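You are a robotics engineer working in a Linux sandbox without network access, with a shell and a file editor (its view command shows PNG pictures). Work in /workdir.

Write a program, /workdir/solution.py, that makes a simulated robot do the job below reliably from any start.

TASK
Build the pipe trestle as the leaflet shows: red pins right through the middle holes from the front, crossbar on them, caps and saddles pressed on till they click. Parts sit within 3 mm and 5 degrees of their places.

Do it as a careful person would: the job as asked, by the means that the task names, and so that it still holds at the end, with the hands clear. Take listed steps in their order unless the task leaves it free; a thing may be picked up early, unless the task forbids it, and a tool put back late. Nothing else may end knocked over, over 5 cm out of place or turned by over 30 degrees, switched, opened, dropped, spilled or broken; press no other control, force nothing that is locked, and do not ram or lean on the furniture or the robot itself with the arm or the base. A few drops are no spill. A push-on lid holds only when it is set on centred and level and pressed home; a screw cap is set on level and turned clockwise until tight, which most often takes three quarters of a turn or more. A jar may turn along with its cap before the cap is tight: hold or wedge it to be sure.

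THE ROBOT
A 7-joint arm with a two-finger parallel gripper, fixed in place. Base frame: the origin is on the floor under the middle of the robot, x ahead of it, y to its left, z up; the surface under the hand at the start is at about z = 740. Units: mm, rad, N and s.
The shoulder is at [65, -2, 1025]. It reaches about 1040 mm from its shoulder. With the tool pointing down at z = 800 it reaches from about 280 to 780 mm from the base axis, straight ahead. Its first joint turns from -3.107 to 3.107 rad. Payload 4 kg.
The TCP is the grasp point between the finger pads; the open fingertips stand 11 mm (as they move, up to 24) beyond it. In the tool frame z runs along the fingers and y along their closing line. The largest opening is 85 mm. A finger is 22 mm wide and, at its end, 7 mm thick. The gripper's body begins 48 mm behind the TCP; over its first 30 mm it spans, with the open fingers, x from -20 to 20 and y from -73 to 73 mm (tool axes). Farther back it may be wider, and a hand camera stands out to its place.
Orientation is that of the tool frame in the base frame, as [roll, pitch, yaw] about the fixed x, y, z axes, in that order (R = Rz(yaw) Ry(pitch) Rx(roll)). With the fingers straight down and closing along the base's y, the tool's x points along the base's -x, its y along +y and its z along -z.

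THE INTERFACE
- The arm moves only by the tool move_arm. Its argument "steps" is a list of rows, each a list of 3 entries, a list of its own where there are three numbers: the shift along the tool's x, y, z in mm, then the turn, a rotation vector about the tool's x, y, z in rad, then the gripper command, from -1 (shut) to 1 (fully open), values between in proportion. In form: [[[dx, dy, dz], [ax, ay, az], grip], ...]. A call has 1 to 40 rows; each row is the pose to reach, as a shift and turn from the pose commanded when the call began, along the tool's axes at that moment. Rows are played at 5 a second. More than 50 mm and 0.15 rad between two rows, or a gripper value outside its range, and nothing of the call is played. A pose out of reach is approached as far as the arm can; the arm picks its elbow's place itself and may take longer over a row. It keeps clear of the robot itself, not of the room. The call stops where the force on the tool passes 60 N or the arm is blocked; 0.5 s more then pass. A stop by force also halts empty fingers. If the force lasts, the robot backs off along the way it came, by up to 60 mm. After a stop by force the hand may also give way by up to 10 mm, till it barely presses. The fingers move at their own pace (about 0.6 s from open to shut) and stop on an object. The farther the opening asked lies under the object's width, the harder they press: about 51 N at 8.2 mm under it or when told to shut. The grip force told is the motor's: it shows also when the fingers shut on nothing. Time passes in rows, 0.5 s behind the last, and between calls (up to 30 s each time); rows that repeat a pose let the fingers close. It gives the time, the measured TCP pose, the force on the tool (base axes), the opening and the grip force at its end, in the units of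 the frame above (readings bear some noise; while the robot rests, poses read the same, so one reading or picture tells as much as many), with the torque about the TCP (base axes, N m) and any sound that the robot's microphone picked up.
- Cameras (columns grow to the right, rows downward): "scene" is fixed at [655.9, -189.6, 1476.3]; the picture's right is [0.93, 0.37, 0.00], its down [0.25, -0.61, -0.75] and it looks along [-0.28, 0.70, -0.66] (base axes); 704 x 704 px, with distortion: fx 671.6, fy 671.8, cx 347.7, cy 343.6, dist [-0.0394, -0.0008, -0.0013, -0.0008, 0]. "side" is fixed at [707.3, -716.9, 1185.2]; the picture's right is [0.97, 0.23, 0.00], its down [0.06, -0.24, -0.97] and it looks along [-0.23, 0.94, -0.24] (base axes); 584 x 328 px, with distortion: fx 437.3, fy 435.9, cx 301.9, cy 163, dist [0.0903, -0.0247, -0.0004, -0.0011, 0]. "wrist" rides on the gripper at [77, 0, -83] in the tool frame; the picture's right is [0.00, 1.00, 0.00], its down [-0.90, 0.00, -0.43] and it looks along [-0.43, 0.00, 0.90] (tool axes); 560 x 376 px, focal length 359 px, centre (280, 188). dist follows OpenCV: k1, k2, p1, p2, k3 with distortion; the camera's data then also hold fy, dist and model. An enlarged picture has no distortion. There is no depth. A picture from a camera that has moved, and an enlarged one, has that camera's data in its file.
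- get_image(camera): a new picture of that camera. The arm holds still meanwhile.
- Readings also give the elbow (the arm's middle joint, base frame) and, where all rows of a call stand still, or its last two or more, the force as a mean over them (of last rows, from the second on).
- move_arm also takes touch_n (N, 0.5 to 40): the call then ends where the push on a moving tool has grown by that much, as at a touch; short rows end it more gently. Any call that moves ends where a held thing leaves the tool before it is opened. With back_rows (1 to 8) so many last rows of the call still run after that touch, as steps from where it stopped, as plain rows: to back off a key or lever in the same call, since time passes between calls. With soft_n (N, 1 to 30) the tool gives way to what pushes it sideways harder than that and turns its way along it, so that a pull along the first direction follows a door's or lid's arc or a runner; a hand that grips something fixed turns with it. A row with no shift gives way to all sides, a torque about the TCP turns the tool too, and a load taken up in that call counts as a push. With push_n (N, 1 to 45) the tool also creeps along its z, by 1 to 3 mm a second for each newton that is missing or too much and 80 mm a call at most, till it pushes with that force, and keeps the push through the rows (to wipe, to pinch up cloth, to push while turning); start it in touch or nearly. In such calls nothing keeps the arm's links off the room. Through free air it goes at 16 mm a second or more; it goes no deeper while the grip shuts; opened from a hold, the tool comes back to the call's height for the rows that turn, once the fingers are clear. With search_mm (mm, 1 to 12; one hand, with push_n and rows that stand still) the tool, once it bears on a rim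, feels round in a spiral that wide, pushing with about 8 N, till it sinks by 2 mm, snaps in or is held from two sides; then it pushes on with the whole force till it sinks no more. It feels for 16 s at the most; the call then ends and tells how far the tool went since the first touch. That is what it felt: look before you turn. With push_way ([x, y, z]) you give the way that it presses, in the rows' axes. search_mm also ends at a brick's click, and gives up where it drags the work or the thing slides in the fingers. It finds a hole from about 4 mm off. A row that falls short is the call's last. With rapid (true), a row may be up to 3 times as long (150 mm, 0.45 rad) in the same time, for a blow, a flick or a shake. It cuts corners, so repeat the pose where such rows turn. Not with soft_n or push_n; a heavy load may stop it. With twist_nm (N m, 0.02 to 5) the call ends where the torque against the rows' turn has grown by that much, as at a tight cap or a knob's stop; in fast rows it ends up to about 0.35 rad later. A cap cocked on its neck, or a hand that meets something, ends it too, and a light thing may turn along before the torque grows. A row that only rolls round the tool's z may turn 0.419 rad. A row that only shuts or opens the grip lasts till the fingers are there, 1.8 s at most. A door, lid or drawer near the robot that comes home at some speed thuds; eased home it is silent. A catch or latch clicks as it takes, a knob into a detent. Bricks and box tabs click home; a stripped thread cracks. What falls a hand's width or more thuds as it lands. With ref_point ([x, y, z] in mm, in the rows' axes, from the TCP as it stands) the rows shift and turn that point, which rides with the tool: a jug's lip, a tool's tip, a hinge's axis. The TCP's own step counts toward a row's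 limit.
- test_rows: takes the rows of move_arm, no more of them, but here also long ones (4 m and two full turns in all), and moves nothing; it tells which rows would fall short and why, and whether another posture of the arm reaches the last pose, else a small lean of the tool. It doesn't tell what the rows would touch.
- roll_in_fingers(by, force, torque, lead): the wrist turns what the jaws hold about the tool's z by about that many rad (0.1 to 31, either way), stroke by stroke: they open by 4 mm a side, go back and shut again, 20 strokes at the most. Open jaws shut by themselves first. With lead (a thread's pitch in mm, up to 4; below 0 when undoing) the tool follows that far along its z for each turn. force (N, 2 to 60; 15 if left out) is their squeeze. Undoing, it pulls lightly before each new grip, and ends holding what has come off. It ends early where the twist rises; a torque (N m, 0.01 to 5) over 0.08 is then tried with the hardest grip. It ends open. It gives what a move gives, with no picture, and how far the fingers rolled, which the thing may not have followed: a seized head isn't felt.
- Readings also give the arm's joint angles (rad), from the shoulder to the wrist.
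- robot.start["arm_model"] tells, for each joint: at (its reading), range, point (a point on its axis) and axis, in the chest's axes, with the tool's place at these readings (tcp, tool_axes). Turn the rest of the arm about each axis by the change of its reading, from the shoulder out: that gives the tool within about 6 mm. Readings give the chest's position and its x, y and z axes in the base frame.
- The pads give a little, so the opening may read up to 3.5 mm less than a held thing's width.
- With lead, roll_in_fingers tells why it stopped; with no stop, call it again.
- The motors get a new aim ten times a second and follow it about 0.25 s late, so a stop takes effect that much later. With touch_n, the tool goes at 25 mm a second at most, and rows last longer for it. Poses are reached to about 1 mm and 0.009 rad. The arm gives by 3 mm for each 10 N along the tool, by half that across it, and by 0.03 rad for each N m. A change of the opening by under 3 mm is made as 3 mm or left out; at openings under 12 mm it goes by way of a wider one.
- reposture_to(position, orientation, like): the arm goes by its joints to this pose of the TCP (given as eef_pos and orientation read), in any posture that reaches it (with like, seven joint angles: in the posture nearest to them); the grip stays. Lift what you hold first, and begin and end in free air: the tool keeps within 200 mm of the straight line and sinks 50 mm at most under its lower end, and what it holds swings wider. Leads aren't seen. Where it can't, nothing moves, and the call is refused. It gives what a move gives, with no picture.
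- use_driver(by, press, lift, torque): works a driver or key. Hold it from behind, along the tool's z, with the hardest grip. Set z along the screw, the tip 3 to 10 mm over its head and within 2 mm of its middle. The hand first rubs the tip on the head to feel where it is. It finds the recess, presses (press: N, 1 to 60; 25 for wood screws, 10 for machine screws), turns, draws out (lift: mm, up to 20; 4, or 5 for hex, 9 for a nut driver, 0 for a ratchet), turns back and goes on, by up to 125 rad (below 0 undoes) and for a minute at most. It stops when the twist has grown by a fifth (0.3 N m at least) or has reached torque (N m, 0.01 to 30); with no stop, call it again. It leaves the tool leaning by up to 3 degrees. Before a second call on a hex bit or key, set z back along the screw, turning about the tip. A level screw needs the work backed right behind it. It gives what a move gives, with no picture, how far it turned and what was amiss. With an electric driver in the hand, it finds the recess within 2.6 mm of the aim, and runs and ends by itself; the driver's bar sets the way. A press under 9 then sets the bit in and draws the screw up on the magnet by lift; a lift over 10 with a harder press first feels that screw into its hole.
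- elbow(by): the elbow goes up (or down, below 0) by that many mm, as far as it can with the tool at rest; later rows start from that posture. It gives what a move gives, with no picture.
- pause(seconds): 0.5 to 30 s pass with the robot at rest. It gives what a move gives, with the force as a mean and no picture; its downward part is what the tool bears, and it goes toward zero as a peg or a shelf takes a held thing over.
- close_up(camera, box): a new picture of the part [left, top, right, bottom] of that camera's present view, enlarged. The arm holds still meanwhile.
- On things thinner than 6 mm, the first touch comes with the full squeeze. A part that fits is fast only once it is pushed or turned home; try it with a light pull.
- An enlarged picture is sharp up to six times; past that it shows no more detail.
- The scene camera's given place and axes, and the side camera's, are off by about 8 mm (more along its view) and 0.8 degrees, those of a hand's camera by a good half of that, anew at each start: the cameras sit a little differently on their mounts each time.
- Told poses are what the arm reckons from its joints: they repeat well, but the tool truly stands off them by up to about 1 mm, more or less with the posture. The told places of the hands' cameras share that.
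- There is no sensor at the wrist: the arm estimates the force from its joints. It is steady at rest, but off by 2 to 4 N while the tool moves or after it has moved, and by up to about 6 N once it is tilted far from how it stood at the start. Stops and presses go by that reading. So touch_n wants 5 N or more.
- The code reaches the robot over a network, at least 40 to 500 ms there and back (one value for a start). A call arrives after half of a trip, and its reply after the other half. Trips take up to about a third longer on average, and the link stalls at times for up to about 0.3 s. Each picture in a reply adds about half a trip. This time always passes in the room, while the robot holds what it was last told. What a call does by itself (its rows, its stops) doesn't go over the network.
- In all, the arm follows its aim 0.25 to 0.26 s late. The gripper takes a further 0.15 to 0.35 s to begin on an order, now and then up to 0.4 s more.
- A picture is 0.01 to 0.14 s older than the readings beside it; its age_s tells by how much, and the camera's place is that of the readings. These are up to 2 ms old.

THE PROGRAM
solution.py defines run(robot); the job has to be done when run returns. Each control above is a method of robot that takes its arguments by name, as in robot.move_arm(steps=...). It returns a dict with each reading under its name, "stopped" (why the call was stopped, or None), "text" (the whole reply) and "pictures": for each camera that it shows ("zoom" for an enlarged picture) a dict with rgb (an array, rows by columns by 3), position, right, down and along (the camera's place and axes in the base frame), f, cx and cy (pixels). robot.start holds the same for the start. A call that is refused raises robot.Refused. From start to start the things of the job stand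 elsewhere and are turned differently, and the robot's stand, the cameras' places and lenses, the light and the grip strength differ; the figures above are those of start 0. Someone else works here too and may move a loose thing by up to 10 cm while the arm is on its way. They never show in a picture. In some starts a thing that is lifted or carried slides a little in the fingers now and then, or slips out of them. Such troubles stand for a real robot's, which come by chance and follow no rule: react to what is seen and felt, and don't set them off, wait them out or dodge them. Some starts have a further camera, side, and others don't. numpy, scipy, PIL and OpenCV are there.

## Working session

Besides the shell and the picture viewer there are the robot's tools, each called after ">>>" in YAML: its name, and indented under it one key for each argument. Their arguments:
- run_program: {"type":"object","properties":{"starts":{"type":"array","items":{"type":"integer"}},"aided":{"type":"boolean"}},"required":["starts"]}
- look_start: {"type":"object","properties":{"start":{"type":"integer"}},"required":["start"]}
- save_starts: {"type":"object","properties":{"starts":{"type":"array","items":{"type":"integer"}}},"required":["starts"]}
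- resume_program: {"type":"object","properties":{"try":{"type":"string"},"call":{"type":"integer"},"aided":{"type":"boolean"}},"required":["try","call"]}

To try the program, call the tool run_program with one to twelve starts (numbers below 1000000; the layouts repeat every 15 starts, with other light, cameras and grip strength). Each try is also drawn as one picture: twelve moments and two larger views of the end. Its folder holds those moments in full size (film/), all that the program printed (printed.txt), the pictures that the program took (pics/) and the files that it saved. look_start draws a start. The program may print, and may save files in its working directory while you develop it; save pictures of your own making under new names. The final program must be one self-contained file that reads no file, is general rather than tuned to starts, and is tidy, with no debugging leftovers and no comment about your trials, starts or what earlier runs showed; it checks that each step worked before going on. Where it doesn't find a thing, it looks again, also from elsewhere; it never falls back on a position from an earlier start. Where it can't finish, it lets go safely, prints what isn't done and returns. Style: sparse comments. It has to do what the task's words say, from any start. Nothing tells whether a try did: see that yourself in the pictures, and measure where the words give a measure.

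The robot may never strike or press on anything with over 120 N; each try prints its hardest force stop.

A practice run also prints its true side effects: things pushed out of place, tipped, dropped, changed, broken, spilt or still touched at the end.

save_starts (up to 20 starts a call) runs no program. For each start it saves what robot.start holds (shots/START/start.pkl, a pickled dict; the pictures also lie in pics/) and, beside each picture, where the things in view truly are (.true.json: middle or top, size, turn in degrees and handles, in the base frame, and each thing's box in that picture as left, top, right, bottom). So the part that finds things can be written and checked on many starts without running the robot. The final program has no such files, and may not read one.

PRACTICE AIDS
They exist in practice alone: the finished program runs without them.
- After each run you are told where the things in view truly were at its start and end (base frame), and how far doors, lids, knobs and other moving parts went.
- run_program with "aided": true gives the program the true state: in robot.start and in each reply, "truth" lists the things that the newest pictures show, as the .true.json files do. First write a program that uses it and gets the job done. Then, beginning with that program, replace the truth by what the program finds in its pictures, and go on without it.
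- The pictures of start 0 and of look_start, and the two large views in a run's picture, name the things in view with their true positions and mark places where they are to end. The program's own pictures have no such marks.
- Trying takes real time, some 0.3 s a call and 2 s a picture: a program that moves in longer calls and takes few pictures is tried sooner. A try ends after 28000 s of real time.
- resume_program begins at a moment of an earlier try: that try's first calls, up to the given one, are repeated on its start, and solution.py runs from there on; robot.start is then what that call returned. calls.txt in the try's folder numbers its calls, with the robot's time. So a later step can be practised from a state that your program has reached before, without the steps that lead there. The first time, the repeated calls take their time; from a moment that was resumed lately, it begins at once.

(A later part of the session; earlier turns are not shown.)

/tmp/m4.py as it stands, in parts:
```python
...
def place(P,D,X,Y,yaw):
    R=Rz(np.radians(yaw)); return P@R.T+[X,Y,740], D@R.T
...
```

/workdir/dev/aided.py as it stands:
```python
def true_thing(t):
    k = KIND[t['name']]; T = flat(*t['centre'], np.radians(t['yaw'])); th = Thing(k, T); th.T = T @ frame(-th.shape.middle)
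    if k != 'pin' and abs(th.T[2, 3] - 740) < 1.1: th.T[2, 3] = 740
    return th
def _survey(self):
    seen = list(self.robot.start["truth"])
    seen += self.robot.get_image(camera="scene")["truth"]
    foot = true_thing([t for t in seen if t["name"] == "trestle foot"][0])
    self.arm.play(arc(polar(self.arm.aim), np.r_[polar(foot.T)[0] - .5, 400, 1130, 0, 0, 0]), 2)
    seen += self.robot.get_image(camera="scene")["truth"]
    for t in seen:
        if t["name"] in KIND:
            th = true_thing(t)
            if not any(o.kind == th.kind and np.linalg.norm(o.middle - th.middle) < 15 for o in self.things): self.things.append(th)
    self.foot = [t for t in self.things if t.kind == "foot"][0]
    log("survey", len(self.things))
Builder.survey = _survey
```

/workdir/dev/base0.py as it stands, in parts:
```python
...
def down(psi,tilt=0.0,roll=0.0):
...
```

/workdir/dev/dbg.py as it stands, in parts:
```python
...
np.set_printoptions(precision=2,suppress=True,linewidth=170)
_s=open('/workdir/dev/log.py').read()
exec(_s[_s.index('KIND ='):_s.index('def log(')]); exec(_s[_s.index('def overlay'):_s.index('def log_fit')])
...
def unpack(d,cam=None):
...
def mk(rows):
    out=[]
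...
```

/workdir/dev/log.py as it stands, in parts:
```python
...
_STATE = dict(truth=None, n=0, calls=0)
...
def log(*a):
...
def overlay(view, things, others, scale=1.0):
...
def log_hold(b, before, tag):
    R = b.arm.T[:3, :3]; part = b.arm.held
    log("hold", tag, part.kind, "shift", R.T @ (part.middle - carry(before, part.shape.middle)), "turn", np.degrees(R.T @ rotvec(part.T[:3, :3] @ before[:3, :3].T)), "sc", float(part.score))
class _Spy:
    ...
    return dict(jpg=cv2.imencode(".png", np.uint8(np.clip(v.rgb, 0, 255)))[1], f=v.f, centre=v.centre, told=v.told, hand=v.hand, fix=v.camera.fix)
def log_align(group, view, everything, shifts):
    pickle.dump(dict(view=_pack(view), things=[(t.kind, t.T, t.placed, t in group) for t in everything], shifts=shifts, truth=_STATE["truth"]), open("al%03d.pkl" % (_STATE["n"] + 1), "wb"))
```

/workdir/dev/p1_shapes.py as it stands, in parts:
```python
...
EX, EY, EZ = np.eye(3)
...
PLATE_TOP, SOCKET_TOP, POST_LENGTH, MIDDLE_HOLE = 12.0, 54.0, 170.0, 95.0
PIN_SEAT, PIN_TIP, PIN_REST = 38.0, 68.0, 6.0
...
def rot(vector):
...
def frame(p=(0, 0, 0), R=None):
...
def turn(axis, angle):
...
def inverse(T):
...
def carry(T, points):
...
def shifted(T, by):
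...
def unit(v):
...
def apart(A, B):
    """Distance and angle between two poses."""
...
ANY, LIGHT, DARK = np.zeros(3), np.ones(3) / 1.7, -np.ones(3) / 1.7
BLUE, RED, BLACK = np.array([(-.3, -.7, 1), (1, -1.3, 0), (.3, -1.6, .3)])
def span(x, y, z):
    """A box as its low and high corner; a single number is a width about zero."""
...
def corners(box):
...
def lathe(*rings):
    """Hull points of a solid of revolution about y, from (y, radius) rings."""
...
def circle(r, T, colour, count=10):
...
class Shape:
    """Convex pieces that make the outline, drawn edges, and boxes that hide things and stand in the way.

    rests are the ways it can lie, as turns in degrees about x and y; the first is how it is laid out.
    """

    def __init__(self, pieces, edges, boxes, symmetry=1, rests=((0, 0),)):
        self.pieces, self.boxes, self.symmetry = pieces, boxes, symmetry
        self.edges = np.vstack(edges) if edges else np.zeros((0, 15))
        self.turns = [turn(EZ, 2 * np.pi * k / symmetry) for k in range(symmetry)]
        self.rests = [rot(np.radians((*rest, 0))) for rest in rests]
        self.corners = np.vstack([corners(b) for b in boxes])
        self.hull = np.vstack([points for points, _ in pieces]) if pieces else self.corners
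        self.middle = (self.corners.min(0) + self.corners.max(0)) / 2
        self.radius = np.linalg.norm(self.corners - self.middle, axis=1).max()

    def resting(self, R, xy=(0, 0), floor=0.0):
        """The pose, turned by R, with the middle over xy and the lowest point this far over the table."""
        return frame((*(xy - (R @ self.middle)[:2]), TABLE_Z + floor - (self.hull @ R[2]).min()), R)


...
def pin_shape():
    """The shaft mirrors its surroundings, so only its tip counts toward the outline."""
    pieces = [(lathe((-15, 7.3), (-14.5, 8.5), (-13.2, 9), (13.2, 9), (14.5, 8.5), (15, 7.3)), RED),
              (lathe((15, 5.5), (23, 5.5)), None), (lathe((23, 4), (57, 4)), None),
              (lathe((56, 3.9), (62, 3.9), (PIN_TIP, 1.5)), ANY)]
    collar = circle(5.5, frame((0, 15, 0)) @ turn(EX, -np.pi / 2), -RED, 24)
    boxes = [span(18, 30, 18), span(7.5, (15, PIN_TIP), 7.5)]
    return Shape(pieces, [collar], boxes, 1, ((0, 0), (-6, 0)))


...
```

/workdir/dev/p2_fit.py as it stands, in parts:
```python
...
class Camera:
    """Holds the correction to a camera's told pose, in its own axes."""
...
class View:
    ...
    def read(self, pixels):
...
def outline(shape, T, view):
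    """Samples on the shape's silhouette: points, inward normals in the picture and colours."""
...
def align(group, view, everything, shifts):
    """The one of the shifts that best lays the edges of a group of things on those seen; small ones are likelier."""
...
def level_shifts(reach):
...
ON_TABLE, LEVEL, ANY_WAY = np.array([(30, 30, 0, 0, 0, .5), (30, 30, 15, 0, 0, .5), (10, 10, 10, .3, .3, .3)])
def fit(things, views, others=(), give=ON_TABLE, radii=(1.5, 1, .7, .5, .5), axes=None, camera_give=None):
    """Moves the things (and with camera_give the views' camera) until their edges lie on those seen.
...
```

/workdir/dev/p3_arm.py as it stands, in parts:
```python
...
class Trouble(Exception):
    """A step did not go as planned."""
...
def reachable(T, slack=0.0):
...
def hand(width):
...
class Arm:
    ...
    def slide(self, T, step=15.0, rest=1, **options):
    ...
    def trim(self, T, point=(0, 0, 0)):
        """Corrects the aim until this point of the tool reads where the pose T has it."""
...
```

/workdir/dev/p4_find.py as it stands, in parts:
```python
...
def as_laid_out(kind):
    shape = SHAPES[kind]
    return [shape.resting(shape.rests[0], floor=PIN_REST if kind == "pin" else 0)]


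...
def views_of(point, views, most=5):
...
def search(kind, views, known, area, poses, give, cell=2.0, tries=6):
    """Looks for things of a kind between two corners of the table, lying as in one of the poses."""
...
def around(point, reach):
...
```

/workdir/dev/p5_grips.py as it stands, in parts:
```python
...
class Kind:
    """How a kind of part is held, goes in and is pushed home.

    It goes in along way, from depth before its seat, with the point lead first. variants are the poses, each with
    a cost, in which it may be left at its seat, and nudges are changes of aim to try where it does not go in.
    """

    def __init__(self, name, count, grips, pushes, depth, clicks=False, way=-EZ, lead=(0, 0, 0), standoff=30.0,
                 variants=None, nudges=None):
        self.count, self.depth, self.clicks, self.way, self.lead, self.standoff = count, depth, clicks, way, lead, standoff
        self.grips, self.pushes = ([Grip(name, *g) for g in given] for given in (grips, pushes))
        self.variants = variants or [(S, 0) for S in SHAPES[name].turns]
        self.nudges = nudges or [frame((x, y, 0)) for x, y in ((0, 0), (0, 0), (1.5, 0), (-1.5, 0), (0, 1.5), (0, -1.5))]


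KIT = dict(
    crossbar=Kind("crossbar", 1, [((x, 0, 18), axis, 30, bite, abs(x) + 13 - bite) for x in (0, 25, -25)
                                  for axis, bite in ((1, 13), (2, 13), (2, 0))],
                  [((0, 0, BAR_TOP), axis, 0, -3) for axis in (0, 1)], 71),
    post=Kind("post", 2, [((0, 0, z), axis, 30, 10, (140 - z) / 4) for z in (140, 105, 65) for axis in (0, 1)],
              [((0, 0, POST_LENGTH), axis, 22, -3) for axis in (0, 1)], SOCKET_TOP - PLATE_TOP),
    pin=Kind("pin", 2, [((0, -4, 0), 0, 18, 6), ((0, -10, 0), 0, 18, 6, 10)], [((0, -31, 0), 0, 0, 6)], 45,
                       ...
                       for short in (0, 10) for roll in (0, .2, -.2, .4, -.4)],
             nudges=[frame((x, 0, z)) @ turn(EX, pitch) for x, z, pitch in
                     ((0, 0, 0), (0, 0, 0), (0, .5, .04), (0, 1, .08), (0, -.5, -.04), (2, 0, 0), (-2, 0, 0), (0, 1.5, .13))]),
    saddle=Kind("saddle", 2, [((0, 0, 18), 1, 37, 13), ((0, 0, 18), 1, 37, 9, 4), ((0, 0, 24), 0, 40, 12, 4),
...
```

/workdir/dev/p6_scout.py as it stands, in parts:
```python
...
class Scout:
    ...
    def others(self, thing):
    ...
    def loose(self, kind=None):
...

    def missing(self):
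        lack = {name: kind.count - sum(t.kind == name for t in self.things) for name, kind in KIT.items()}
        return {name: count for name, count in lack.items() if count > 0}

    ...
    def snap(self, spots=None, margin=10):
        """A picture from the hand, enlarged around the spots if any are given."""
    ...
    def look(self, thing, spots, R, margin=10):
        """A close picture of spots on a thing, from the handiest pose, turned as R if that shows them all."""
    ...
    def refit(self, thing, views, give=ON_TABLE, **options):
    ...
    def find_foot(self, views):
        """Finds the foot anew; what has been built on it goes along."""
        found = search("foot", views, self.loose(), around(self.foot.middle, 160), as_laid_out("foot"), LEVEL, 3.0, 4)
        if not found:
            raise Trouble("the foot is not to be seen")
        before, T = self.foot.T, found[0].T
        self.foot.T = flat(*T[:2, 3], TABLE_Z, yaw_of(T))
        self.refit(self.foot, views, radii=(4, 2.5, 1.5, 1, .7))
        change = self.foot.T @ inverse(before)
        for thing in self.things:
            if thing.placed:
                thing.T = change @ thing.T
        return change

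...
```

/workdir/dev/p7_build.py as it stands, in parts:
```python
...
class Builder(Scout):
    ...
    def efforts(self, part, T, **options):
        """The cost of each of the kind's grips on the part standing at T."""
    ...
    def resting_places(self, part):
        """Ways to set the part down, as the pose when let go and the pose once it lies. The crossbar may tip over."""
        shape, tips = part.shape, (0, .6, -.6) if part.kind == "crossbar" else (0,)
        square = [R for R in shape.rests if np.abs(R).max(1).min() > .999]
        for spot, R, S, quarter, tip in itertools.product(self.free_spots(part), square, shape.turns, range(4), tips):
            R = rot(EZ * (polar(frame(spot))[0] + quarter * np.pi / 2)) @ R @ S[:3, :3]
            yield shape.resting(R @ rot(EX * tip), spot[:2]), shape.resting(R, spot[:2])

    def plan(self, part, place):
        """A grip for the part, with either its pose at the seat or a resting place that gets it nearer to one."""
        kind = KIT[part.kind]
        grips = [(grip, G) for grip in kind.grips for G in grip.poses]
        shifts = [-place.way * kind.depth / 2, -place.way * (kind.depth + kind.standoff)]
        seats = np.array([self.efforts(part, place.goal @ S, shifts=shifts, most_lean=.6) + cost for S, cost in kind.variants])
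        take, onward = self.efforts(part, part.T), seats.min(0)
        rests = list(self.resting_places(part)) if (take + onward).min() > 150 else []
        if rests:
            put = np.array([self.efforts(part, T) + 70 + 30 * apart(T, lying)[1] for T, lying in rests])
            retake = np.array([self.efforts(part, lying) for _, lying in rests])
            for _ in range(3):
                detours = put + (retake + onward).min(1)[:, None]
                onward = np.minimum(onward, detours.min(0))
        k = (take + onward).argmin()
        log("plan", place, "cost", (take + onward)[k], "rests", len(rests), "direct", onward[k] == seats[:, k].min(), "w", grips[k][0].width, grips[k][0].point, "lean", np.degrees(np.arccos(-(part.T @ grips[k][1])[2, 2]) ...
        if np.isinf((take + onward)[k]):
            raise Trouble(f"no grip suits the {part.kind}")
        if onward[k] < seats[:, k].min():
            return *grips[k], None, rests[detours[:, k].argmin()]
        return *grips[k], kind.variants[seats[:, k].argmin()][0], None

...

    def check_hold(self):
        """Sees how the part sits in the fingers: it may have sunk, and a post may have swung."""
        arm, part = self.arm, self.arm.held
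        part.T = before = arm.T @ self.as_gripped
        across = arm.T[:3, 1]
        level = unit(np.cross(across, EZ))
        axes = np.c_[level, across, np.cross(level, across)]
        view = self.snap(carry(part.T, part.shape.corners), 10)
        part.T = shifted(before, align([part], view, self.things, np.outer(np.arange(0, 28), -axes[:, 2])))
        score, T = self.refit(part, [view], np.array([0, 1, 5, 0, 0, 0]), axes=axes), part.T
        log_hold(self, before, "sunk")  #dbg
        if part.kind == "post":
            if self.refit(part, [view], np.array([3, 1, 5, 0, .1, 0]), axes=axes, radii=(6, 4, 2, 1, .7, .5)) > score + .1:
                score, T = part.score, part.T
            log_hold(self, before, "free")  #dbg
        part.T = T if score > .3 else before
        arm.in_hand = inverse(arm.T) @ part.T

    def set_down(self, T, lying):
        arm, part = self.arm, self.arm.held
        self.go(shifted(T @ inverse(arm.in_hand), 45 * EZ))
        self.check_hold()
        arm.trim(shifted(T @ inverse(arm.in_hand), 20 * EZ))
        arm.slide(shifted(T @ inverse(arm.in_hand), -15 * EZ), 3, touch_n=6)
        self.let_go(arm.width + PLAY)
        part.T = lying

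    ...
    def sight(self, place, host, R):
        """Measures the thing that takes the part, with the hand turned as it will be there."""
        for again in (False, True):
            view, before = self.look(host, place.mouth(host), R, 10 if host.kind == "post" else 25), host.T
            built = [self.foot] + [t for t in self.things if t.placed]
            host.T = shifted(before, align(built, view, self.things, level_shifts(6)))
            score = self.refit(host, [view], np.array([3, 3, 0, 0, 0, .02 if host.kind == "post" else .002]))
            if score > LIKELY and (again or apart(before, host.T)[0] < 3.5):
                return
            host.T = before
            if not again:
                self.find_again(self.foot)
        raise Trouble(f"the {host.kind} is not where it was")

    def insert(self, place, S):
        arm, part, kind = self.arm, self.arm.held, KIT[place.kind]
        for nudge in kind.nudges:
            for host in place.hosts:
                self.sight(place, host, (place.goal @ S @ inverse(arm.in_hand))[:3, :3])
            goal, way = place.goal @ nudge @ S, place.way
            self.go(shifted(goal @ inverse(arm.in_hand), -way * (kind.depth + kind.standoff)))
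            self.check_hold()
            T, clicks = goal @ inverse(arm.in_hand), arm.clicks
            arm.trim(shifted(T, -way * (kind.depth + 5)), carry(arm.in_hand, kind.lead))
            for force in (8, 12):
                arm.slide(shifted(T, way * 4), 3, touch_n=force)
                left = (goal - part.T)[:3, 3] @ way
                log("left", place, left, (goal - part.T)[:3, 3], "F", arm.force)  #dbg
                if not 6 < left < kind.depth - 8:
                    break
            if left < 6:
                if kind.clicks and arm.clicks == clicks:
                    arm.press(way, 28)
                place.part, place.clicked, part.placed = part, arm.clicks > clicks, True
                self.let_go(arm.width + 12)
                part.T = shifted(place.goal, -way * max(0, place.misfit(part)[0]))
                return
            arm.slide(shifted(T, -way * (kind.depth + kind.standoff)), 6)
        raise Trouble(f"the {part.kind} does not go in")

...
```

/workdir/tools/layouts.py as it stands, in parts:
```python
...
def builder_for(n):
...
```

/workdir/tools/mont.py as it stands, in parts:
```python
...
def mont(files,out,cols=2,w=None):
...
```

View /tmp/m.png

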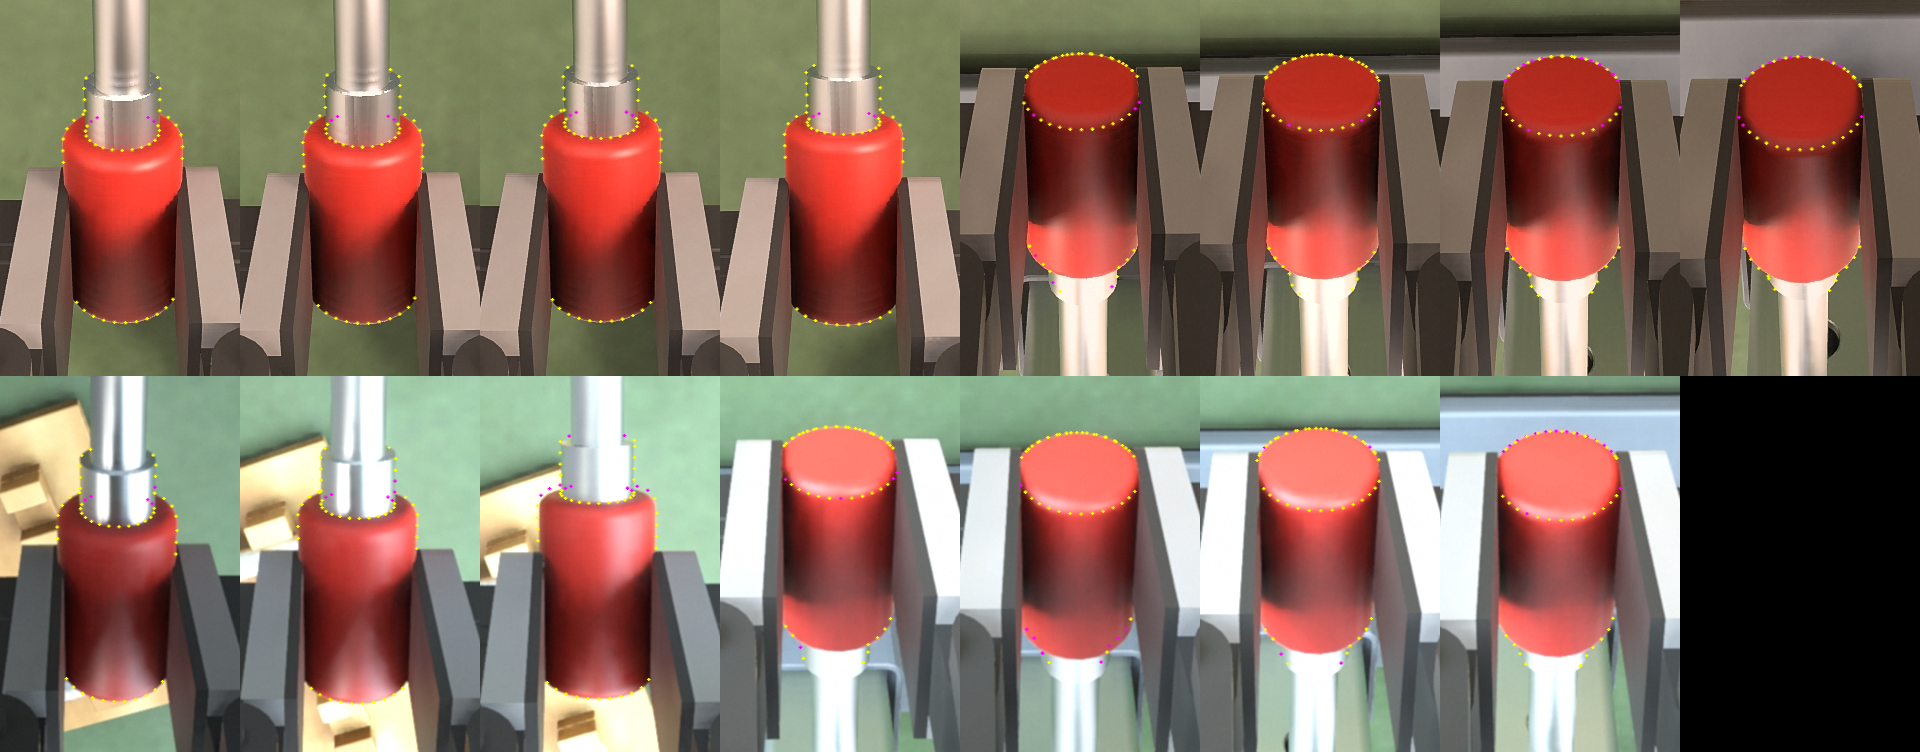

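```bash
cd /workdir && python3 - <<'P'
import re
def sub(f,a,b):
    s=open(f).read(); assert s.count(a)==1,(f,a,s.count(a)); open(f,'w').write(s.replace(a,b))
f='dev/p1_shapes.py'
sub(f,'''    """The shaft mirrors its surroundings, so only its tip counts toward the outline."""''','''    """The shaft mirrors its surroundings, so only its collar and tip count toward the outline."""''')
sub(f,"(lathe((15, 5.5), (23, 5.5)), None)","(lathe((15, 5.5), (23, 5.5)), ANY)")
sub(f,'''    collar = circle(5.5, frame((0, 15, 0)) @ turn(EX, -np.pi / 2), -RED, 24)
    boxes = [span(18, 30, 18), span(7.5, (15, PIN_TIP), 7.5)]
    return Shape(pieces, [collar], boxes, 1, ((0, 0), (-6, 0)))''','''    edges = [circle(5.5, frame((0, 15, 0)) @ turn(EX, -np.pi / 2), -RED, 24),
             circle(8.9, frame((0, -13.8, 0)) @ turn(EX, np.pi / 2), ANY, 36)]
    boxes = [span(18, (-14, 15), 18), span(7.5, (15, PIN_TIP), 7.5)]
    return Shape(pieces, edges, boxes, 1, ((-5.3, 0),))''')
sub(f,"rests are the ways it can lie, as turns in degrees about x and y; the first is how it is laid out.","rests are the ways it can lie on the table, as turns in degrees about x and y; the first is the usual one.")
f='dev/p4_find.py'
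sub(f,'''    return [shape.resting(shape.rests[0], floor=PIN_REST if kind == "pin" else 0)]''','''    return [shape.resting(np.eye(3), floor=PIN_REST) if kind == "pin" else shape.resting(shape.rests[0])]''')
f='dev/p5_grips.py'
sub(f,'''    a cost, in which it may be left at its seat, and nudges are changes of aim to try where it does not go in.
''','''    a cost, in which it may be left at its seat, and nudges are changes of aim to try where it does not go in.
    swings are angles by which it may have turned in the fingers, and stages are depths at which to stop and look.
''')
sub(f,'''                 variants=None, nudges=None):
''','''                 variants=None, nudges=None, swings=(), stages=()):
''')
sub(f,'''        self.grips, self.pushes =''','''        self.swings, self.stages = swings, stages
        self.grips, self.pushes =''')
sub(f,'''             nudges=[frame((x, 0, z)) @ turn(EX, pitch) for x, z, pitch in
                     ((0, 0, 0), (0, 0, 0), (0, .5, .04), (0, 1, .08), (0, -.5, -.04), (2, 0, 0), (-2, 0, 0), (0, 1.5, .13))]),''',
'''             nudges=[turn(EX, pitch) for pitch in (0, 0, .045, -.04)], swings=(.05, .12, .2, .28, .38, .5), stages=(9, 37)),''')
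sub(f,"for axis in (0, 1)], SOCKET_TOP - PLATE_TOP),","for axis in (0, 1)], SOCKET_TOP - PLATE_TOP, swings=(0, .1, -.1, .25)),")
sub(f,"for axis in (0, 1)], 71),","for axis in (0, 1)], 71, swings=(0, .1, -.1)),")
f='dev/p6_scout.py'
sub(f,'''        found = search("foot", views, self.loose(), around(self.foot.middle, 160), as_laid_out("foot"), LEVEL, 3.0, 4)
        if not found:
            raise Trouble("the foot is not to be seen")
''','''        for some in (views, *([view] for view in views_of(self.foot.middle, views))):
            found = search("foot", some, self.loose(), around(self.foot.middle, 160), as_laid_out("foot"), LEVEL, 3.0, 4)
            if found:
                break
        else:
            raise Trouble("the foot is not to be seen")
''')
sub(f,'''    def missing(self):''','''    def built(self):
        return [self.foot] + [t for t in self.things if t.placed]

    def missing(self):''')
f='dev/p7_build.py'
s=open(f).read()
a=s.index("    def check_hold(self):"); b=s.index("    def set_down(self")
s=s[:a]+'''    def check_hold(self):
        """Sees how the part sits in the fingers: it may have sunk, or swung with its heavy end down."""
        arm, part = self.arm, self.arm.held
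        part.T = before = arm.T @ self.as_gripped
        across, pads = arm.T[:3, 1], carry(arm.T, (0, 0, 12))
        level = unit(np.cross(across, EZ))
        axes = np.c_[level, across, np.cross(level, across)]
        droop = across * np.copysign(1, np.cross(part.middle - pads, across)[2])
        view = self.snap(carry(part.T, part.shape.corners[:8] if part.kind == "pin" else part.shape.corners), 14)
        part.T = shifted(before, align([part], view, self.things, np.outer(np.arange(0, 28), -axes[:, 2])))
        options = [(self.refit(part, [view], np.array([1, 1, 5, 0, 0, 0]), axes=axes) + .06, part.T)]
        log_hold(self, before, "sunk")  #dbg
        for swing in KIT[part.kind].swings:
            part.T = frame(pads, rot(droop * swing)) @ shifted(before, -pads)
            part.T = shifted(part.T, align([part], view, self.things, level_shifts(4)[:, [0, 2, 1]] @ axes.T - 3 * axes[:, 2]))
            fit([part], [view], self.others(part), np.array([1.5, 1, 3, 0, .04, 0]), (4, 2.5, 1.5, 1, .7, .5), axes)
            options.append((part.score, part.T))
            log_hold(self, before, "swung")  #dbg
        score, T = max(options, key=lambda option: option[0])
        part.T = T if score > .36 else before
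        log_hold(self, before, "chosen")  #dbg
        arm.in_hand = inverse(arm.T) @ part.T

'''+s[b:]
open(f,'w').write(s)
sub(f,'''            built = [self.foot] + [t for t in self.things if t.placed]
            host.T = shifted(before, align(built, view''','''            host.T = shifted(before, align(self.built(), view''')
sub(f,'''    def insert(self, place, S):''','''    def enters(self, place, T):
        """Goes in by stages and tells whether the trestle stayed; it slides too easily for a miss to be felt."""
        kind, way, stands = KIT[place.kind], place.way, []
        for depth in (-5, *kind.stages):
            if stands and not self.arm.slide(shifted(T, way * (depth - kind.depth)), 3, touch_n=9):
                return False
            stands.append(align(self.built(), self.snap(), self.things, np.outer(np.arange(-4, 14, .5), way)) @ way)
            log("stage", depth, stands[-1]); log_stage(self)  #dbg
            if stands[-1] > stands[0] + 4:
                return False
        return True

    def insert(self, place, S):''')
sub(f,'''            arm.trim(shifted(T, -way * (kind.depth + 5)), carry(arm.in_hand, kind.lead))
            for force in (8, 12):''','''            mouth, left = shifted(T, -way * (kind.depth + 5)), kind.depth
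            if not reachable([T, mouth], .1).all():
                raise Trouble(f"the {part.kind} has swung too far in the fingers")
            arm.trim(mouth, carry(arm.in_hand, kind.lead))
            for force in (8, 12) if not kind.stages or self.enters(place, T) else ():''')
sub(f,'''        take, onward = self.efforts(part, part.T), seats.min(0)
''','''        if part.kind == "pin":  # its tilt shows best with the camera on the side of its tip
            seats += [30 * (G[1, 0] < 0) for _, G in grips]
        take, onward = self.efforts(part, part.T), seats.min(0)
''')
sub(f,"if np.abs(R).max(1).min() > .999]","if np.abs(R).max(1).min() > .99]")
s=open('dev/log.py').read()
s=s.replace('''def log_align(group, view, everything, shifts):
    pickle''','''def log_stage(b):
    _STATE["n"] += 1
    cv2.imwrite("fit%03d.jpg" % _STATE["n"], overlay(_STATE["view"], b.built(), b.things), [cv2.IMWRITE_JPEG_QUALITY, 88])
    log("stage picture", _STATE["n"])
def log_align(group, view, everything, shifts):
    if _STATE.get("view") is view: return
    _STATE["view"] = view
    pickle''')
open('dev/log.py','w').write(s)
P
sed -i 's/, np.degrees(np.arccos(-grips\[k\]\[1\]\[2, 2\])))/, "side", grips[k][1][1, 0])/; s/np.degrees(np.arccos(-(part.T @ grips\[k\]\[1\])\[2, 2\]))/np.degrees(np.arccos(min(1, -(part.T @ grips[k][1])[2, 2])))/' dev/p7_build.py
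cat > /tmp/t5.py <<'P'
exec(open('/workdir/dev/dbg.py').read()); exec(open('/workdir/tools/layouts.py').read())
b=builder_for(0)
def test(v,th,p,tool,T0,true):
    b.things=th; b.arm.T=tool; b.arm.held=p; b.as_gripped=inverse(tool)@T0; b.snap=lambda *a: v
    b.check_hold()
    return ' %5.1fd %5.1fmm'%(np.degrees(np.arcsin(true[2,1])-np.arcsin(p.T[2,1])),(carry(p.T,(0,68,0))-carry(true,(0,68,0)))[2])
for f in sorted(glob.glob('/workdir/runs/013_start2*/pin*.pkl')):
    d=pickle.load(open(f,'rb')); th=mk(d['things']); p=[t for t,r in zip(th,d['things']) if r[3]][0]; true=p.T
    T0=true@frame((0,-4,0))@turn(EX,np.radians(d['lean']))@frame((0,4,0))
    print('%s %2d'%('tip' if (inverse(d['tool'])@true)[0,1]>0 else 'hnd',d['lean']),*[test(unpack(v),th,p,d['tool'],T0,true) for v in d['views']])
for f in ['012_start14/al017','012_start14/al028','012_start14/al034','012_start4/al017']:
    d=pickle.load(open('/workdir/runs/%s.pkl'%f,'rb')); v=unpack(d['view']); th=mk(d['things']); p=[t for t,r in zip(th,d['things']) if r[3]][0]
    print(f,test(v,th,p,v.hand[0][0],p.T,p.T))
# search scores with the richer pin
for f in sorted(glob.glob('/workdir/runs/01[23]*/scan*.pkl')):
    d=pickle.load(open(f,'rb')); cam=Camera(); cam.fix=d['fix']; views=[unpack(v,cam) for v in d['views']]; th=mk(d['things'])
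    out=[]
    for p in th:
        if p.kind=='pin' and not p.placed:
            near=views_of(p.middle,views); fit([p],near,[t for t in th if t is not p]); out.append('%.2f'%p.score)
    print(f[14:],out)
P
python3 /tmp/t5.py
```

```text
tip  0    0.0d  -0.9mm    0.0d  -0.9mm
tip  3   -0.5d  -0.3mm    1.1d  -3.1mm
tip  6   -1.3d   0.7mm    0.0d  -1.4mm
tip 11    1.5d  -3.4mm   11.0d -14.4mm
hnd  0    0.0d   0.0mm    0.0d  -0.1mm
hnd  3    1.7d  -1.6mm    1.6d  -1.5mm
hnd  6   -1.0d  -0.0mm    2.7d  -2.5mm
hnd 11   -1.1d  -0.3mm   -1.3d   0.0mm
tip  0    0.0d  -1.4mm    0.0d  -0.7mm
tip  6   -1.6d   1.5mm    0.2d  -1.3mm
tip 11    2.9d  -6.4mm    4.6d  -7.7mm
hnd  0    2.4d  -2.0mm    1.2d  -1.5mm
hnd  3    2.6d  -1.8mm    4.3d  -4.5mm
hnd  6   -0.2d   0.1mm   -0.3d   0.2mm
hnd 11   -1.3d   0.4mm   -0.8d   0.2mm
012_start14/al017    3.5d  -5.3mm
012_start14/al028    0.0d  -0.5mm
012_start14/al034   -0.9d   0.3mm
012_start4/al017   -0.0d  -0.6mm
012_start14/scan1.pkl ['0.78', '0.81']
012_start14/scan2.pkl ['0.76', '0.76']
012_start2/scan1.pkl ['0.76', '0.83']
012_start2/scan2.pkl ['0.78']
012_start4/scan1.pkl ['0.76', '0.83']
013_start20/scan1.pkl ['0.77', '0.79']
013_start26/scan1.pkl ['0.70', '0.73']
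013_start26/scan2.pkl ['0.73', '0.74']
```

```bash
cd /workdir && cat > /tmp/t6.py <<'P'
exec(open('/workdir/dev/dbg.py').read())
def run1(v,th,p,tool,T0,true,tag):
    across=tool[:3,1]; level=unit(np.cross(across,EZ)); axes=np.c_[level,across,np.cross(level,across)]
    pads=carry(tool,(0,0,12)); p.T=T0; droop=across*np.copysign(1,np.cross(p.middle-pads,across)[2])
    row=[]; res=[]
    for swing in (0,.05,.1,.16,.22,.3):
        p.T=frame(pads,rot(droop*swing))@shifted(T0,-pads)
        p.T=shifted(p.T,align([p],v,th,np.array([a*level+b*axes[:,2] for a in np.arange(-4,4.1,.4) for b in (0,-2,-4,-6)])))
        fit([p],[v],[t for t in th if t is not p],np.array([1,1,2,0,.03*(swing>0),0]),axes=axes)
        res.append((p.evidence,p.score,p.T))
        row.append('%5.1fd %5.1f %.2f %2d|'%(np.degrees(np.arcsin(true[2,1])-np.arcsin(p.T[2,1])),(carry(p.T,(0,68,0))-carry(true,(0,68,0)))[2],p.score,p.evidence))
    print(tag,*row)
    p.T=max(res,key=lambda r:r[1])[2]
    return overlay(v,[p],th)[:,160:400]
ims=[]
for f in sorted(glob.glob('/workdir/runs/013_start2*/pin*.pkl')):
    d=pickle.load(open(f,'rb')); th=mk(d['things']); p=[t for t,r in zip(th,d['things']) if r[3]][0]; true=p.T
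    T0=true@frame((0,-4,0))@turn(EX,np.radians(d['lean']))@frame((0,4,0))
    ims.append(run1(unpack(d['views'][1]),th,p,d['tool'],T0,true,'%s %2d'%('tip' if (inverse(d['tool'])@true)[0,1]>0 else 'hnd',d['lean'])))
for f in ['012_start14/al017']:
    d=pickle.load(open('/workdir/runs/%s.pkl'%f,'rb')); v=unpack(d['view']); th=mk(d['things']); p=[t for t,r in zip(th,d['things']) if r[3]][0]
    ims.append(run1(v,th,p,v.hand[0][0],p.T,p.T,'real  '))
mont([ims[k] for k in (3,10,12,15)],'/tmp/m.png',4,400)
P
python3 /tmp/t6.py
```

```text
tip  0   0.0d  -0.8 0.92 23|   0.7d  -2.0 0.92 22|   5.1d  -9.1 0.81 17|   8.7d -13.5 0.65  9|  12.3d -17.5 0.68 11|  17.0d -23.2 0.62  8|
tip  3  -3.0d   3.8 0.88 22|  -0.4d  -0.3 0.91 23|   0.7d  -2.1 0.92 23|   5.5d  -9.5 0.75 14|   8.8d -15.8 0.70 12|  14.1d -19.2 0.72 10|
tip  6  -6.0d   7.8 0.87 21|  -1.8d   2.1 0.92 24|  -0.6d  -0.2 0.92 24|   0.9d  -2.6 0.90 23|   6.0d -10.5 0.76 15|  10.9d -17.9 0.63  8|
tip 11 -11.0d  13.9 0.65  9|  -6.2d   9.2 0.77 16|  -3.8d   5.5 0.82 19|  -1.1d   0.5 0.93 24|   1.0d  -3.2 0.90 22|   6.0d  -9.8 0.86 16|
hnd  0   0.0d  -0.1 0.98 25|   1.9d  -2.1 0.96 23|   5.4d  -6.7 0.76 14|   9.7d -11.8 0.75 14|  12.3d -15.0 0.69 12|  17.1d -20.6 0.61  8|
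hnd  3  -3.0d   3.7 0.88 21|   0.6d  -0.7 0.92 22|   1.2d  -1.7 0.94 23|   5.8d  -5.9 0.78 15|   9.6d -11.4 0.75 15|  13.8d -16.3 0.66 11|
hnd  6  -6.0d   5.8 0.70 12|  -1.7d   1.5 0.94 23|   0.0d  -0.3 0.98 25|   2.0d  -2.2 0.95 23|   6.2d  -6.5 0.78 16|  11.0d -13.3 0.70 13|
hnd 11 -11.0d  13.7 0.65  9|  -7.1d   4.8 0.91 23|  -4.5d   4.0 0.87 20|  -0.2d  -0.3 0.93 23|   1.3d  -1.7 0.90 22|   6.1d  -7.0 0.76 15|
tip  0   0.0d  -0.7 0.93 24|   0.9d  -2.4 0.91 23|   4.5d  -7.1 0.74 13|   8.9d -13.5 0.67 10|  12.4d -17.9 0.60  7|  17.2d -23.0 0.72  7|
tip  6  -6.0d   7.6 0.83 19|  -1.7d   2.1 0.92 24|  -0.4d  -0.1 0.92 24|   1.1d  -2.6 0.90 21|   6.1d  -8.7 0.71 12|  11.1d -13.9 0.90 14|
tip 11 -11.0d  13.5 0.68 12|  -8.0d  10.0 0.53  4|  -4.9d   4.1 0.71 12|   0.1d  -0.9 0.88 22|   2.7d  -4.8 0.98 24|   6.0d  -9.5 1.00 17|
hnd  0   0.0d  -0.3 0.83 18|   1.9d  -2.1 0.95 23|   4.8d  -6.1 0.62  8|   9.5d -11.3 0.76 14|  12.5d -15.4 0.72 14|  17.4d -20.9 0.64 10|
hnd  3  -3.0d   3.3 0.85 19|   1.2d  -1.1 0.81 16|   2.2d  -2.7 0.98 24|   5.2d  -6.9 0.72 13|   9.6d -11.1 0.67 10|  14.4d -17.6 0.65 11|
hnd  6  -6.0d   5.0 0.77 15|  -0.8d   0.7 0.97 23|  -0.1d   0.0 0.94 23|   1.2d  -1.1 0.94 23|   7.2d  -8.7 0.75 14|  11.1d -13.6 0.70 12|
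hnd 11 -11.0d  13.6 0.57  5|  -7.3d   7.5 0.71 12|  -5.1d   6.7 0.66 10|  -0.9d   0.6 0.94 23|   0.3d  -0.4 0.91 22|   6.1d  -7.0 0.71 13|
real     0.0d  -2.6 0.95 25|   3.5d  -5.1 1.00 26|   4.3d  -5.9 0.98 25|   7.5d  -8.7 0.96 24|  12.5d -14.8 0.70 13|  17.5d -21.0 0.67 12|
```

View /tmp/m.png

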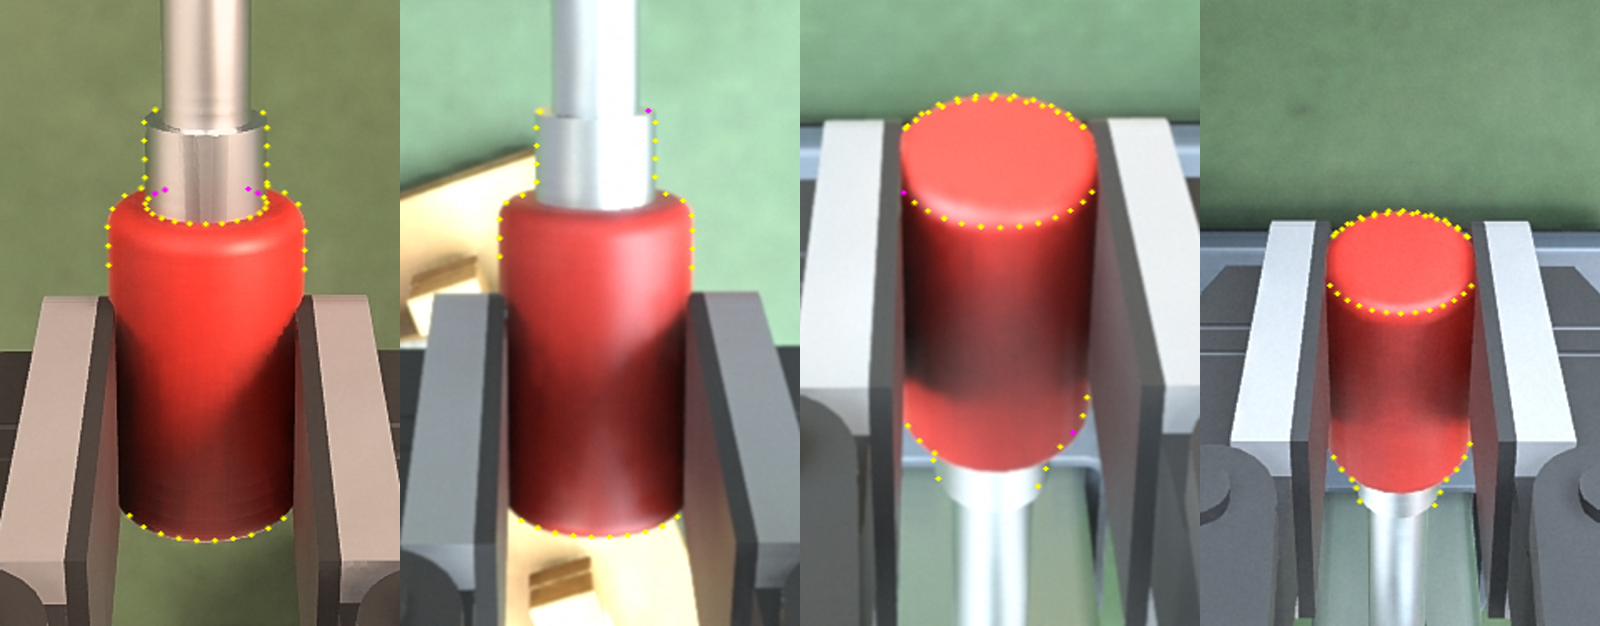

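```bash
cd /workdir && sed -i 's/np.array(\[1,1,2,0,.03\*(swing>0),0\])/np.array([1.5,1,4,0,.25*(swing>0),0])/; s/for swing in (0,.05,.1,.16,.22,.3)/for swing in (0,.03,.12,.21,.3,.4)/; s/key=lambda r:r\[1\]/key=lambda r:r[0]/' /tmp/t6.py && python3 /tmp/t6.py
```

```text
tip  0   0.0d  -0.9 0.92 23|  -0.1d  -0.7 0.92 23|   0.9d  -3.0 0.92 22|   4.9d  -8.8 0.77 15|  12.2d -18.4 0.70 11|  15.0d -22.8 0.73 13|
tip  3  -3.0d   3.8 0.90 23|  -0.6d   0.1 0.91 24|   0.0d  -1.2 0.92 23|   1.1d  -3.5 0.92 23|   5.2d  -9.2 0.76 15|  11.2d -18.2 0.61  8|
tip  6  -6.0d   7.2 0.83 19|  -0.8d   0.2 0.93 23|  -0.4d  -0.6 0.90 23|   0.7d  -2.7 0.88 21|   5.3d -12.0 0.78 16|   7.8d -13.4 0.65 10|
tip 11 -11.0d  13.7 0.64  9|  -0.9d   0.3 0.93 24|  -0.4d  -0.7 0.93 24|   0.1d  -1.6 0.93 24|   0.6d  -2.5 0.91 22|   1.6d  -4.5 0.88 21|
hnd  0   0.0d  -0.3 0.98 25|   1.6d  -1.4 0.96 23|   1.7d  -1.7 0.98 24|  10.7d -12.7 0.71 13|  14.0d -16.3 0.73 14|  22.0d -25.3 0.56  5|
hnd  3  -3.0d   2.0 0.90 21|   0.7d  -1.2 0.94 23|   0.8d  -1.4 0.94 23|   5.1d  -4.5 0.83 18|  10.6d -11.6 0.73 15|  18.6d -21.9 0.61  8|
hnd  6  -6.0d   4.2 0.83 19|  -0.4d  -0.2 0.94 24|  -0.2d  -0.5 0.96 25|   2.6d  -2.7 0.86 19|   9.6d -10.6 0.72 14|  13.0d -14.5 0.65 11|
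hnd 11 -11.0d  13.9 0.66 10|  -6.5d   3.5 0.91 23|   0.1d  -0.7 0.93 23|   0.6d  -1.1 0.92 23|   1.3d  -1.6 0.91 22|  10.3d -11.8 0.68 13|
tip  0   0.0d  -0.8 0.93 24|  -0.2d  -0.6 0.91 23|   0.9d  -2.9 0.91 22|   1.7d  -4.5 0.92 22|  10.3d -16.8 0.58  6|  21.6d -27.8 0.70  7|
tip  6  -6.0d   7.5 0.82 18|  -0.6d   0.3 0.92 23|  -0.2d  -0.5 0.92 24|   0.2d  -1.2 0.90 22|   0.4d  -1.7 0.90 21|  19.9d -24.0 0.77  9|
tip 11 -11.0d  13.0 0.64  9|   0.5d  -0.6 0.83 19|   3.1d  -5.2 1.00 21|   3.7d  -6.2 0.91 23|   4.4d  -7.3 0.99 23|   9.9d -14.9 0.97 15|
hnd  0   0.0d  -0.4 0.83 18|   0.9d  -1.4 0.81 17|   5.4d  -4.8 0.85 18|  10.8d -12.9 0.75 15|  17.6d -21.0 0.64 10|  23.2d -28.2 0.52  3|
hnd  3  -3.0d   2.8 0.85 19|  -3.1d   2.7 0.82 18|   1.8d  -1.9 0.96 24|   4.6d  -6.0 0.80 16|  14.4d -17.5 0.65 11|  19.4d -22.2 0.68 12|
hnd  6  -6.0d   4.8 0.77 15|  -2.6d   2.4 0.79 15|   0.0d  -0.0 0.94 23|   0.2d  -0.1 0.94 23|   9.1d -10.2 0.73 15|  13.5d -15.4 0.66 11|
hnd 11 -11.0d  13.4 0.59  6|  -5.7d   3.3 0.84 18|  -0.9d   0.4 0.95 23|  -0.8d   0.3 0.93 22|  -0.1d  -0.2 0.91 22|  11.7d -13.5 0.68 12|
real     0.0d  -2.9 0.95 25|   3.5d  -5.5 0.98 25|   7.1d  -8.1 1.00 27|   9.8d -14.0 0.84 20|  17.8d -20.9 0.66 11|  21.1d -24.5 0.69 13|
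```

```bash
cd /workdir && python3 - <<'P'
f='dev/p7_build.py'
s=open(f).read()
a=s.index("        view = self.snap(carry(part.T, part.shape.corners[:8]"); b=s.index("    def set_down(self")
s=s[:a]+'''        view = self.snap(carry(part.T, part.shape.corners[:8] if part.kind == "pin" else part.shape.corners), 12)
        part.T = shifted(before, align([part], view, self.things, np.outer(np.arange(0, 28), -axes[:, 2])))
        score = self.refit(part, [view], np.array([1, 1, 5, 0, 0, 0]), axes=axes)
        best, evidence = part.T if score > .3 else before, max(part.evidence, 0) * 1.05
        log_hold(self, before, "sunk")  #dbg
        for swing in KIT[part.kind].swings:
            part.T = frame(pads, rot(droop * swing)) @ shifted(before, -pads)
            part.T = shifted(part.T, align([part], view, self.things, level_shifts(8)[:, [0, 2, 1]] @ axes.T / 2))
            fit([part], [view], self.others(part), np.array([1.5, 1, 4, 0, .2, 0]), (2, 1.5, 1, .7, .5, .5), axes)
            log_hold(self, before, "swung")  #dbg
            if part.evidence > evidence and apart(before, part.T)[1] > .03:
                best, evidence = part.T, part.evidence
        part.T, arm.in_hand = best, inverse(arm.T) @ best
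        log_hold(self, before, "chosen")  #dbg

'''+s[b:]
open(f,'w').write(s)
f='dev/p5_grips.py'
s=open(f).read()
s=s.replace("nudges=[turn(EX, pitch) for pitch in (0, 0, .045, -.04)], swings=(.05, .12, .2, .28, .38, .5)","nudges=[frame(), turn(EX, .03)], swings=(.03, .1, .17, .25, .35, .5)")
s=s.replace("swings=(0, .1, -.1, .25)","swings=(0, .06, -.06, .14, -.14, .25)").replace("71, swings=(0, .1, -.1))","71, swings=(0, .06, -.06, .14, -.14))")
open(f,'w').write(s)
f='dev/log.py'
s=open(f).read()
s=s.replace('''"sc", float(part.score))''','''"sc", float(part.score), "ev", int(part.evidence))''')
open(f,'w').write(s)
P
cat >> /tmp/t5.py <<'P'
import re
for lg in sorted(glob.glob('/workdir/runs/01[0-3]*/log.txt')):
    L=open(lg).read().splitlines()
    for i,l in enumerate(L):
        m=re.search(r'hold sunk (post|crossbar)',l)
        if m:
            n=int(re.search(r'fit#(\d+)',L[i-1])[1]); f=lg.replace('log.txt','al%03d.pkl'%n)
            if not os.path.exists(f): continue
            d=pickle.load(open(f,'rb')); v=unpack(d['view']); th=mk(d['things']); p=[t for t,r in zip(th,d['things']) if r[3]][0]; T0=p.T
            b.things=th; b.arm.T=tool=v.hand[0][0]; b.arm.held=p; b.as_gripped=inverse(tool)@T0; b.snap=lambda *a: v
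            b.check_hold(); R=tool[:3,:3]
            print(f[14:],p.kind,R.T@(p.middle-carry(T0,p.shape.middle)),'%.1f'%np.degrees(apart(T0,p.T)[1]),'| was',l[l.index('shift')+6:l.index('turn')],l[-4:])
P
python3 /tmp/t5.py
```

```text
tip  0    0.0d  -0.9mm    0.0d  -0.9mm
tip  3   -0.6d  -0.1mm    0.0d  -1.3mm
tip  6   -0.9d   0.2mm    0.3d  -2.0mm
tip 11   -0.7d  -0.2mm   -1.6d   1.7mm
hnd  0    1.9d  -1.4mm    0.0d  -0.1mm
hnd  3    0.9d  -1.3mm    0.7d  -1.1mm
hnd  6   -0.9d   0.2mm   -0.5d  -0.4mm
hnd 11    0.2d  -0.3mm   -5.7d   3.1mm
tip  0    0.0d  -1.4mm    0.0d  -0.7mm
tip  6   -0.7d  -0.1mm   -0.2d  -0.6mm
tip 11    2.9d  -5.4mm    1.1d  -1.8mm
hnd  0    2.3d  -1.6mm    6.0d  -5.1mm
hnd  3    3.1d  -1.6mm    3.0d  -1.6mm
hnd  6    0.6d  -0.4mm   -0.0d  -0.0mm
hnd 11   -0.8d   0.3mm   -0.7d   0.2mm
012_start14/al017    3.8d  -5.5mm
012_start14/al028    0.0d  -0.5mm
012_start14/al034    0.0d  -1.0mm
012_start4/al017   -0.0d  -0.6mm
012_start14/scan1.pkl ['0.78', '0.81']
012_start14/scan2.pkl ['0.76', '0.76']
012_start2/scan1.pkl ['0.76', '0.83']
012_start2/scan2.pkl ['0.78']
012_start4/scan1.pkl ['0.76', '0.83']
013_start20/scan1.pkl ['0.77', '0.79']
013_start26/scan1.pkl ['0.70', '0.73']
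013_start26/scan2.pkl ['0.73', '0.74']
012_start14/al005.pkl post [-0.53  0.05  0.41] 0.0 | was [-0.    0.1  -0.13]  0.84
012_start14/al011.pkl post [-0.52 -0.05  0.63] 0.0 | was [0.   0.08 0.09]  0.86
012_start14/al040.pkl crossbar [0.49 0.12 3.75] 0.0 | was [-0.03 -0.02  4.73]  0.67
012_start2/al005.pkl post [ 0.16 -0.11  0.28] 0.0 | was [ 0.   -0.1   0.46]  0.78
012_start2/al011.pkl post [-0.25 -0.15  0.33] 0.0 | was [-0.01 -0.17  0.11]  0.81
012_start2/al035.pkl crossbar [-0.25 -0.07  0.05] 0.0 | was [ 0.   -0.1  -0.15]  0.76
012_start4/al005.pkl post [ 0.09  0.32 -0.1 ] 0.0 | was [ 0.    0.33 -0.01]  0.85
012_start4/al011.pkl post [-0.06  0.11  0.1 ] 0.0 | was [0.   0.1  0.04]  0.92
012_start4/al028.pkl crossbar [ 0.12  0.02 -0.18] 0.0 | was [-0.    0.01 -0.37]  0.92
013_start20/al005.pkl post [ 0.02 -0.09  0.14] 0.0 | was [-0.02 -0.1   0.18]  0.90
013_start26/al005.pkl post [-1.22  0.11  1.32] 0.0 | was [-0.   -0.14  0.35]  0.64
```

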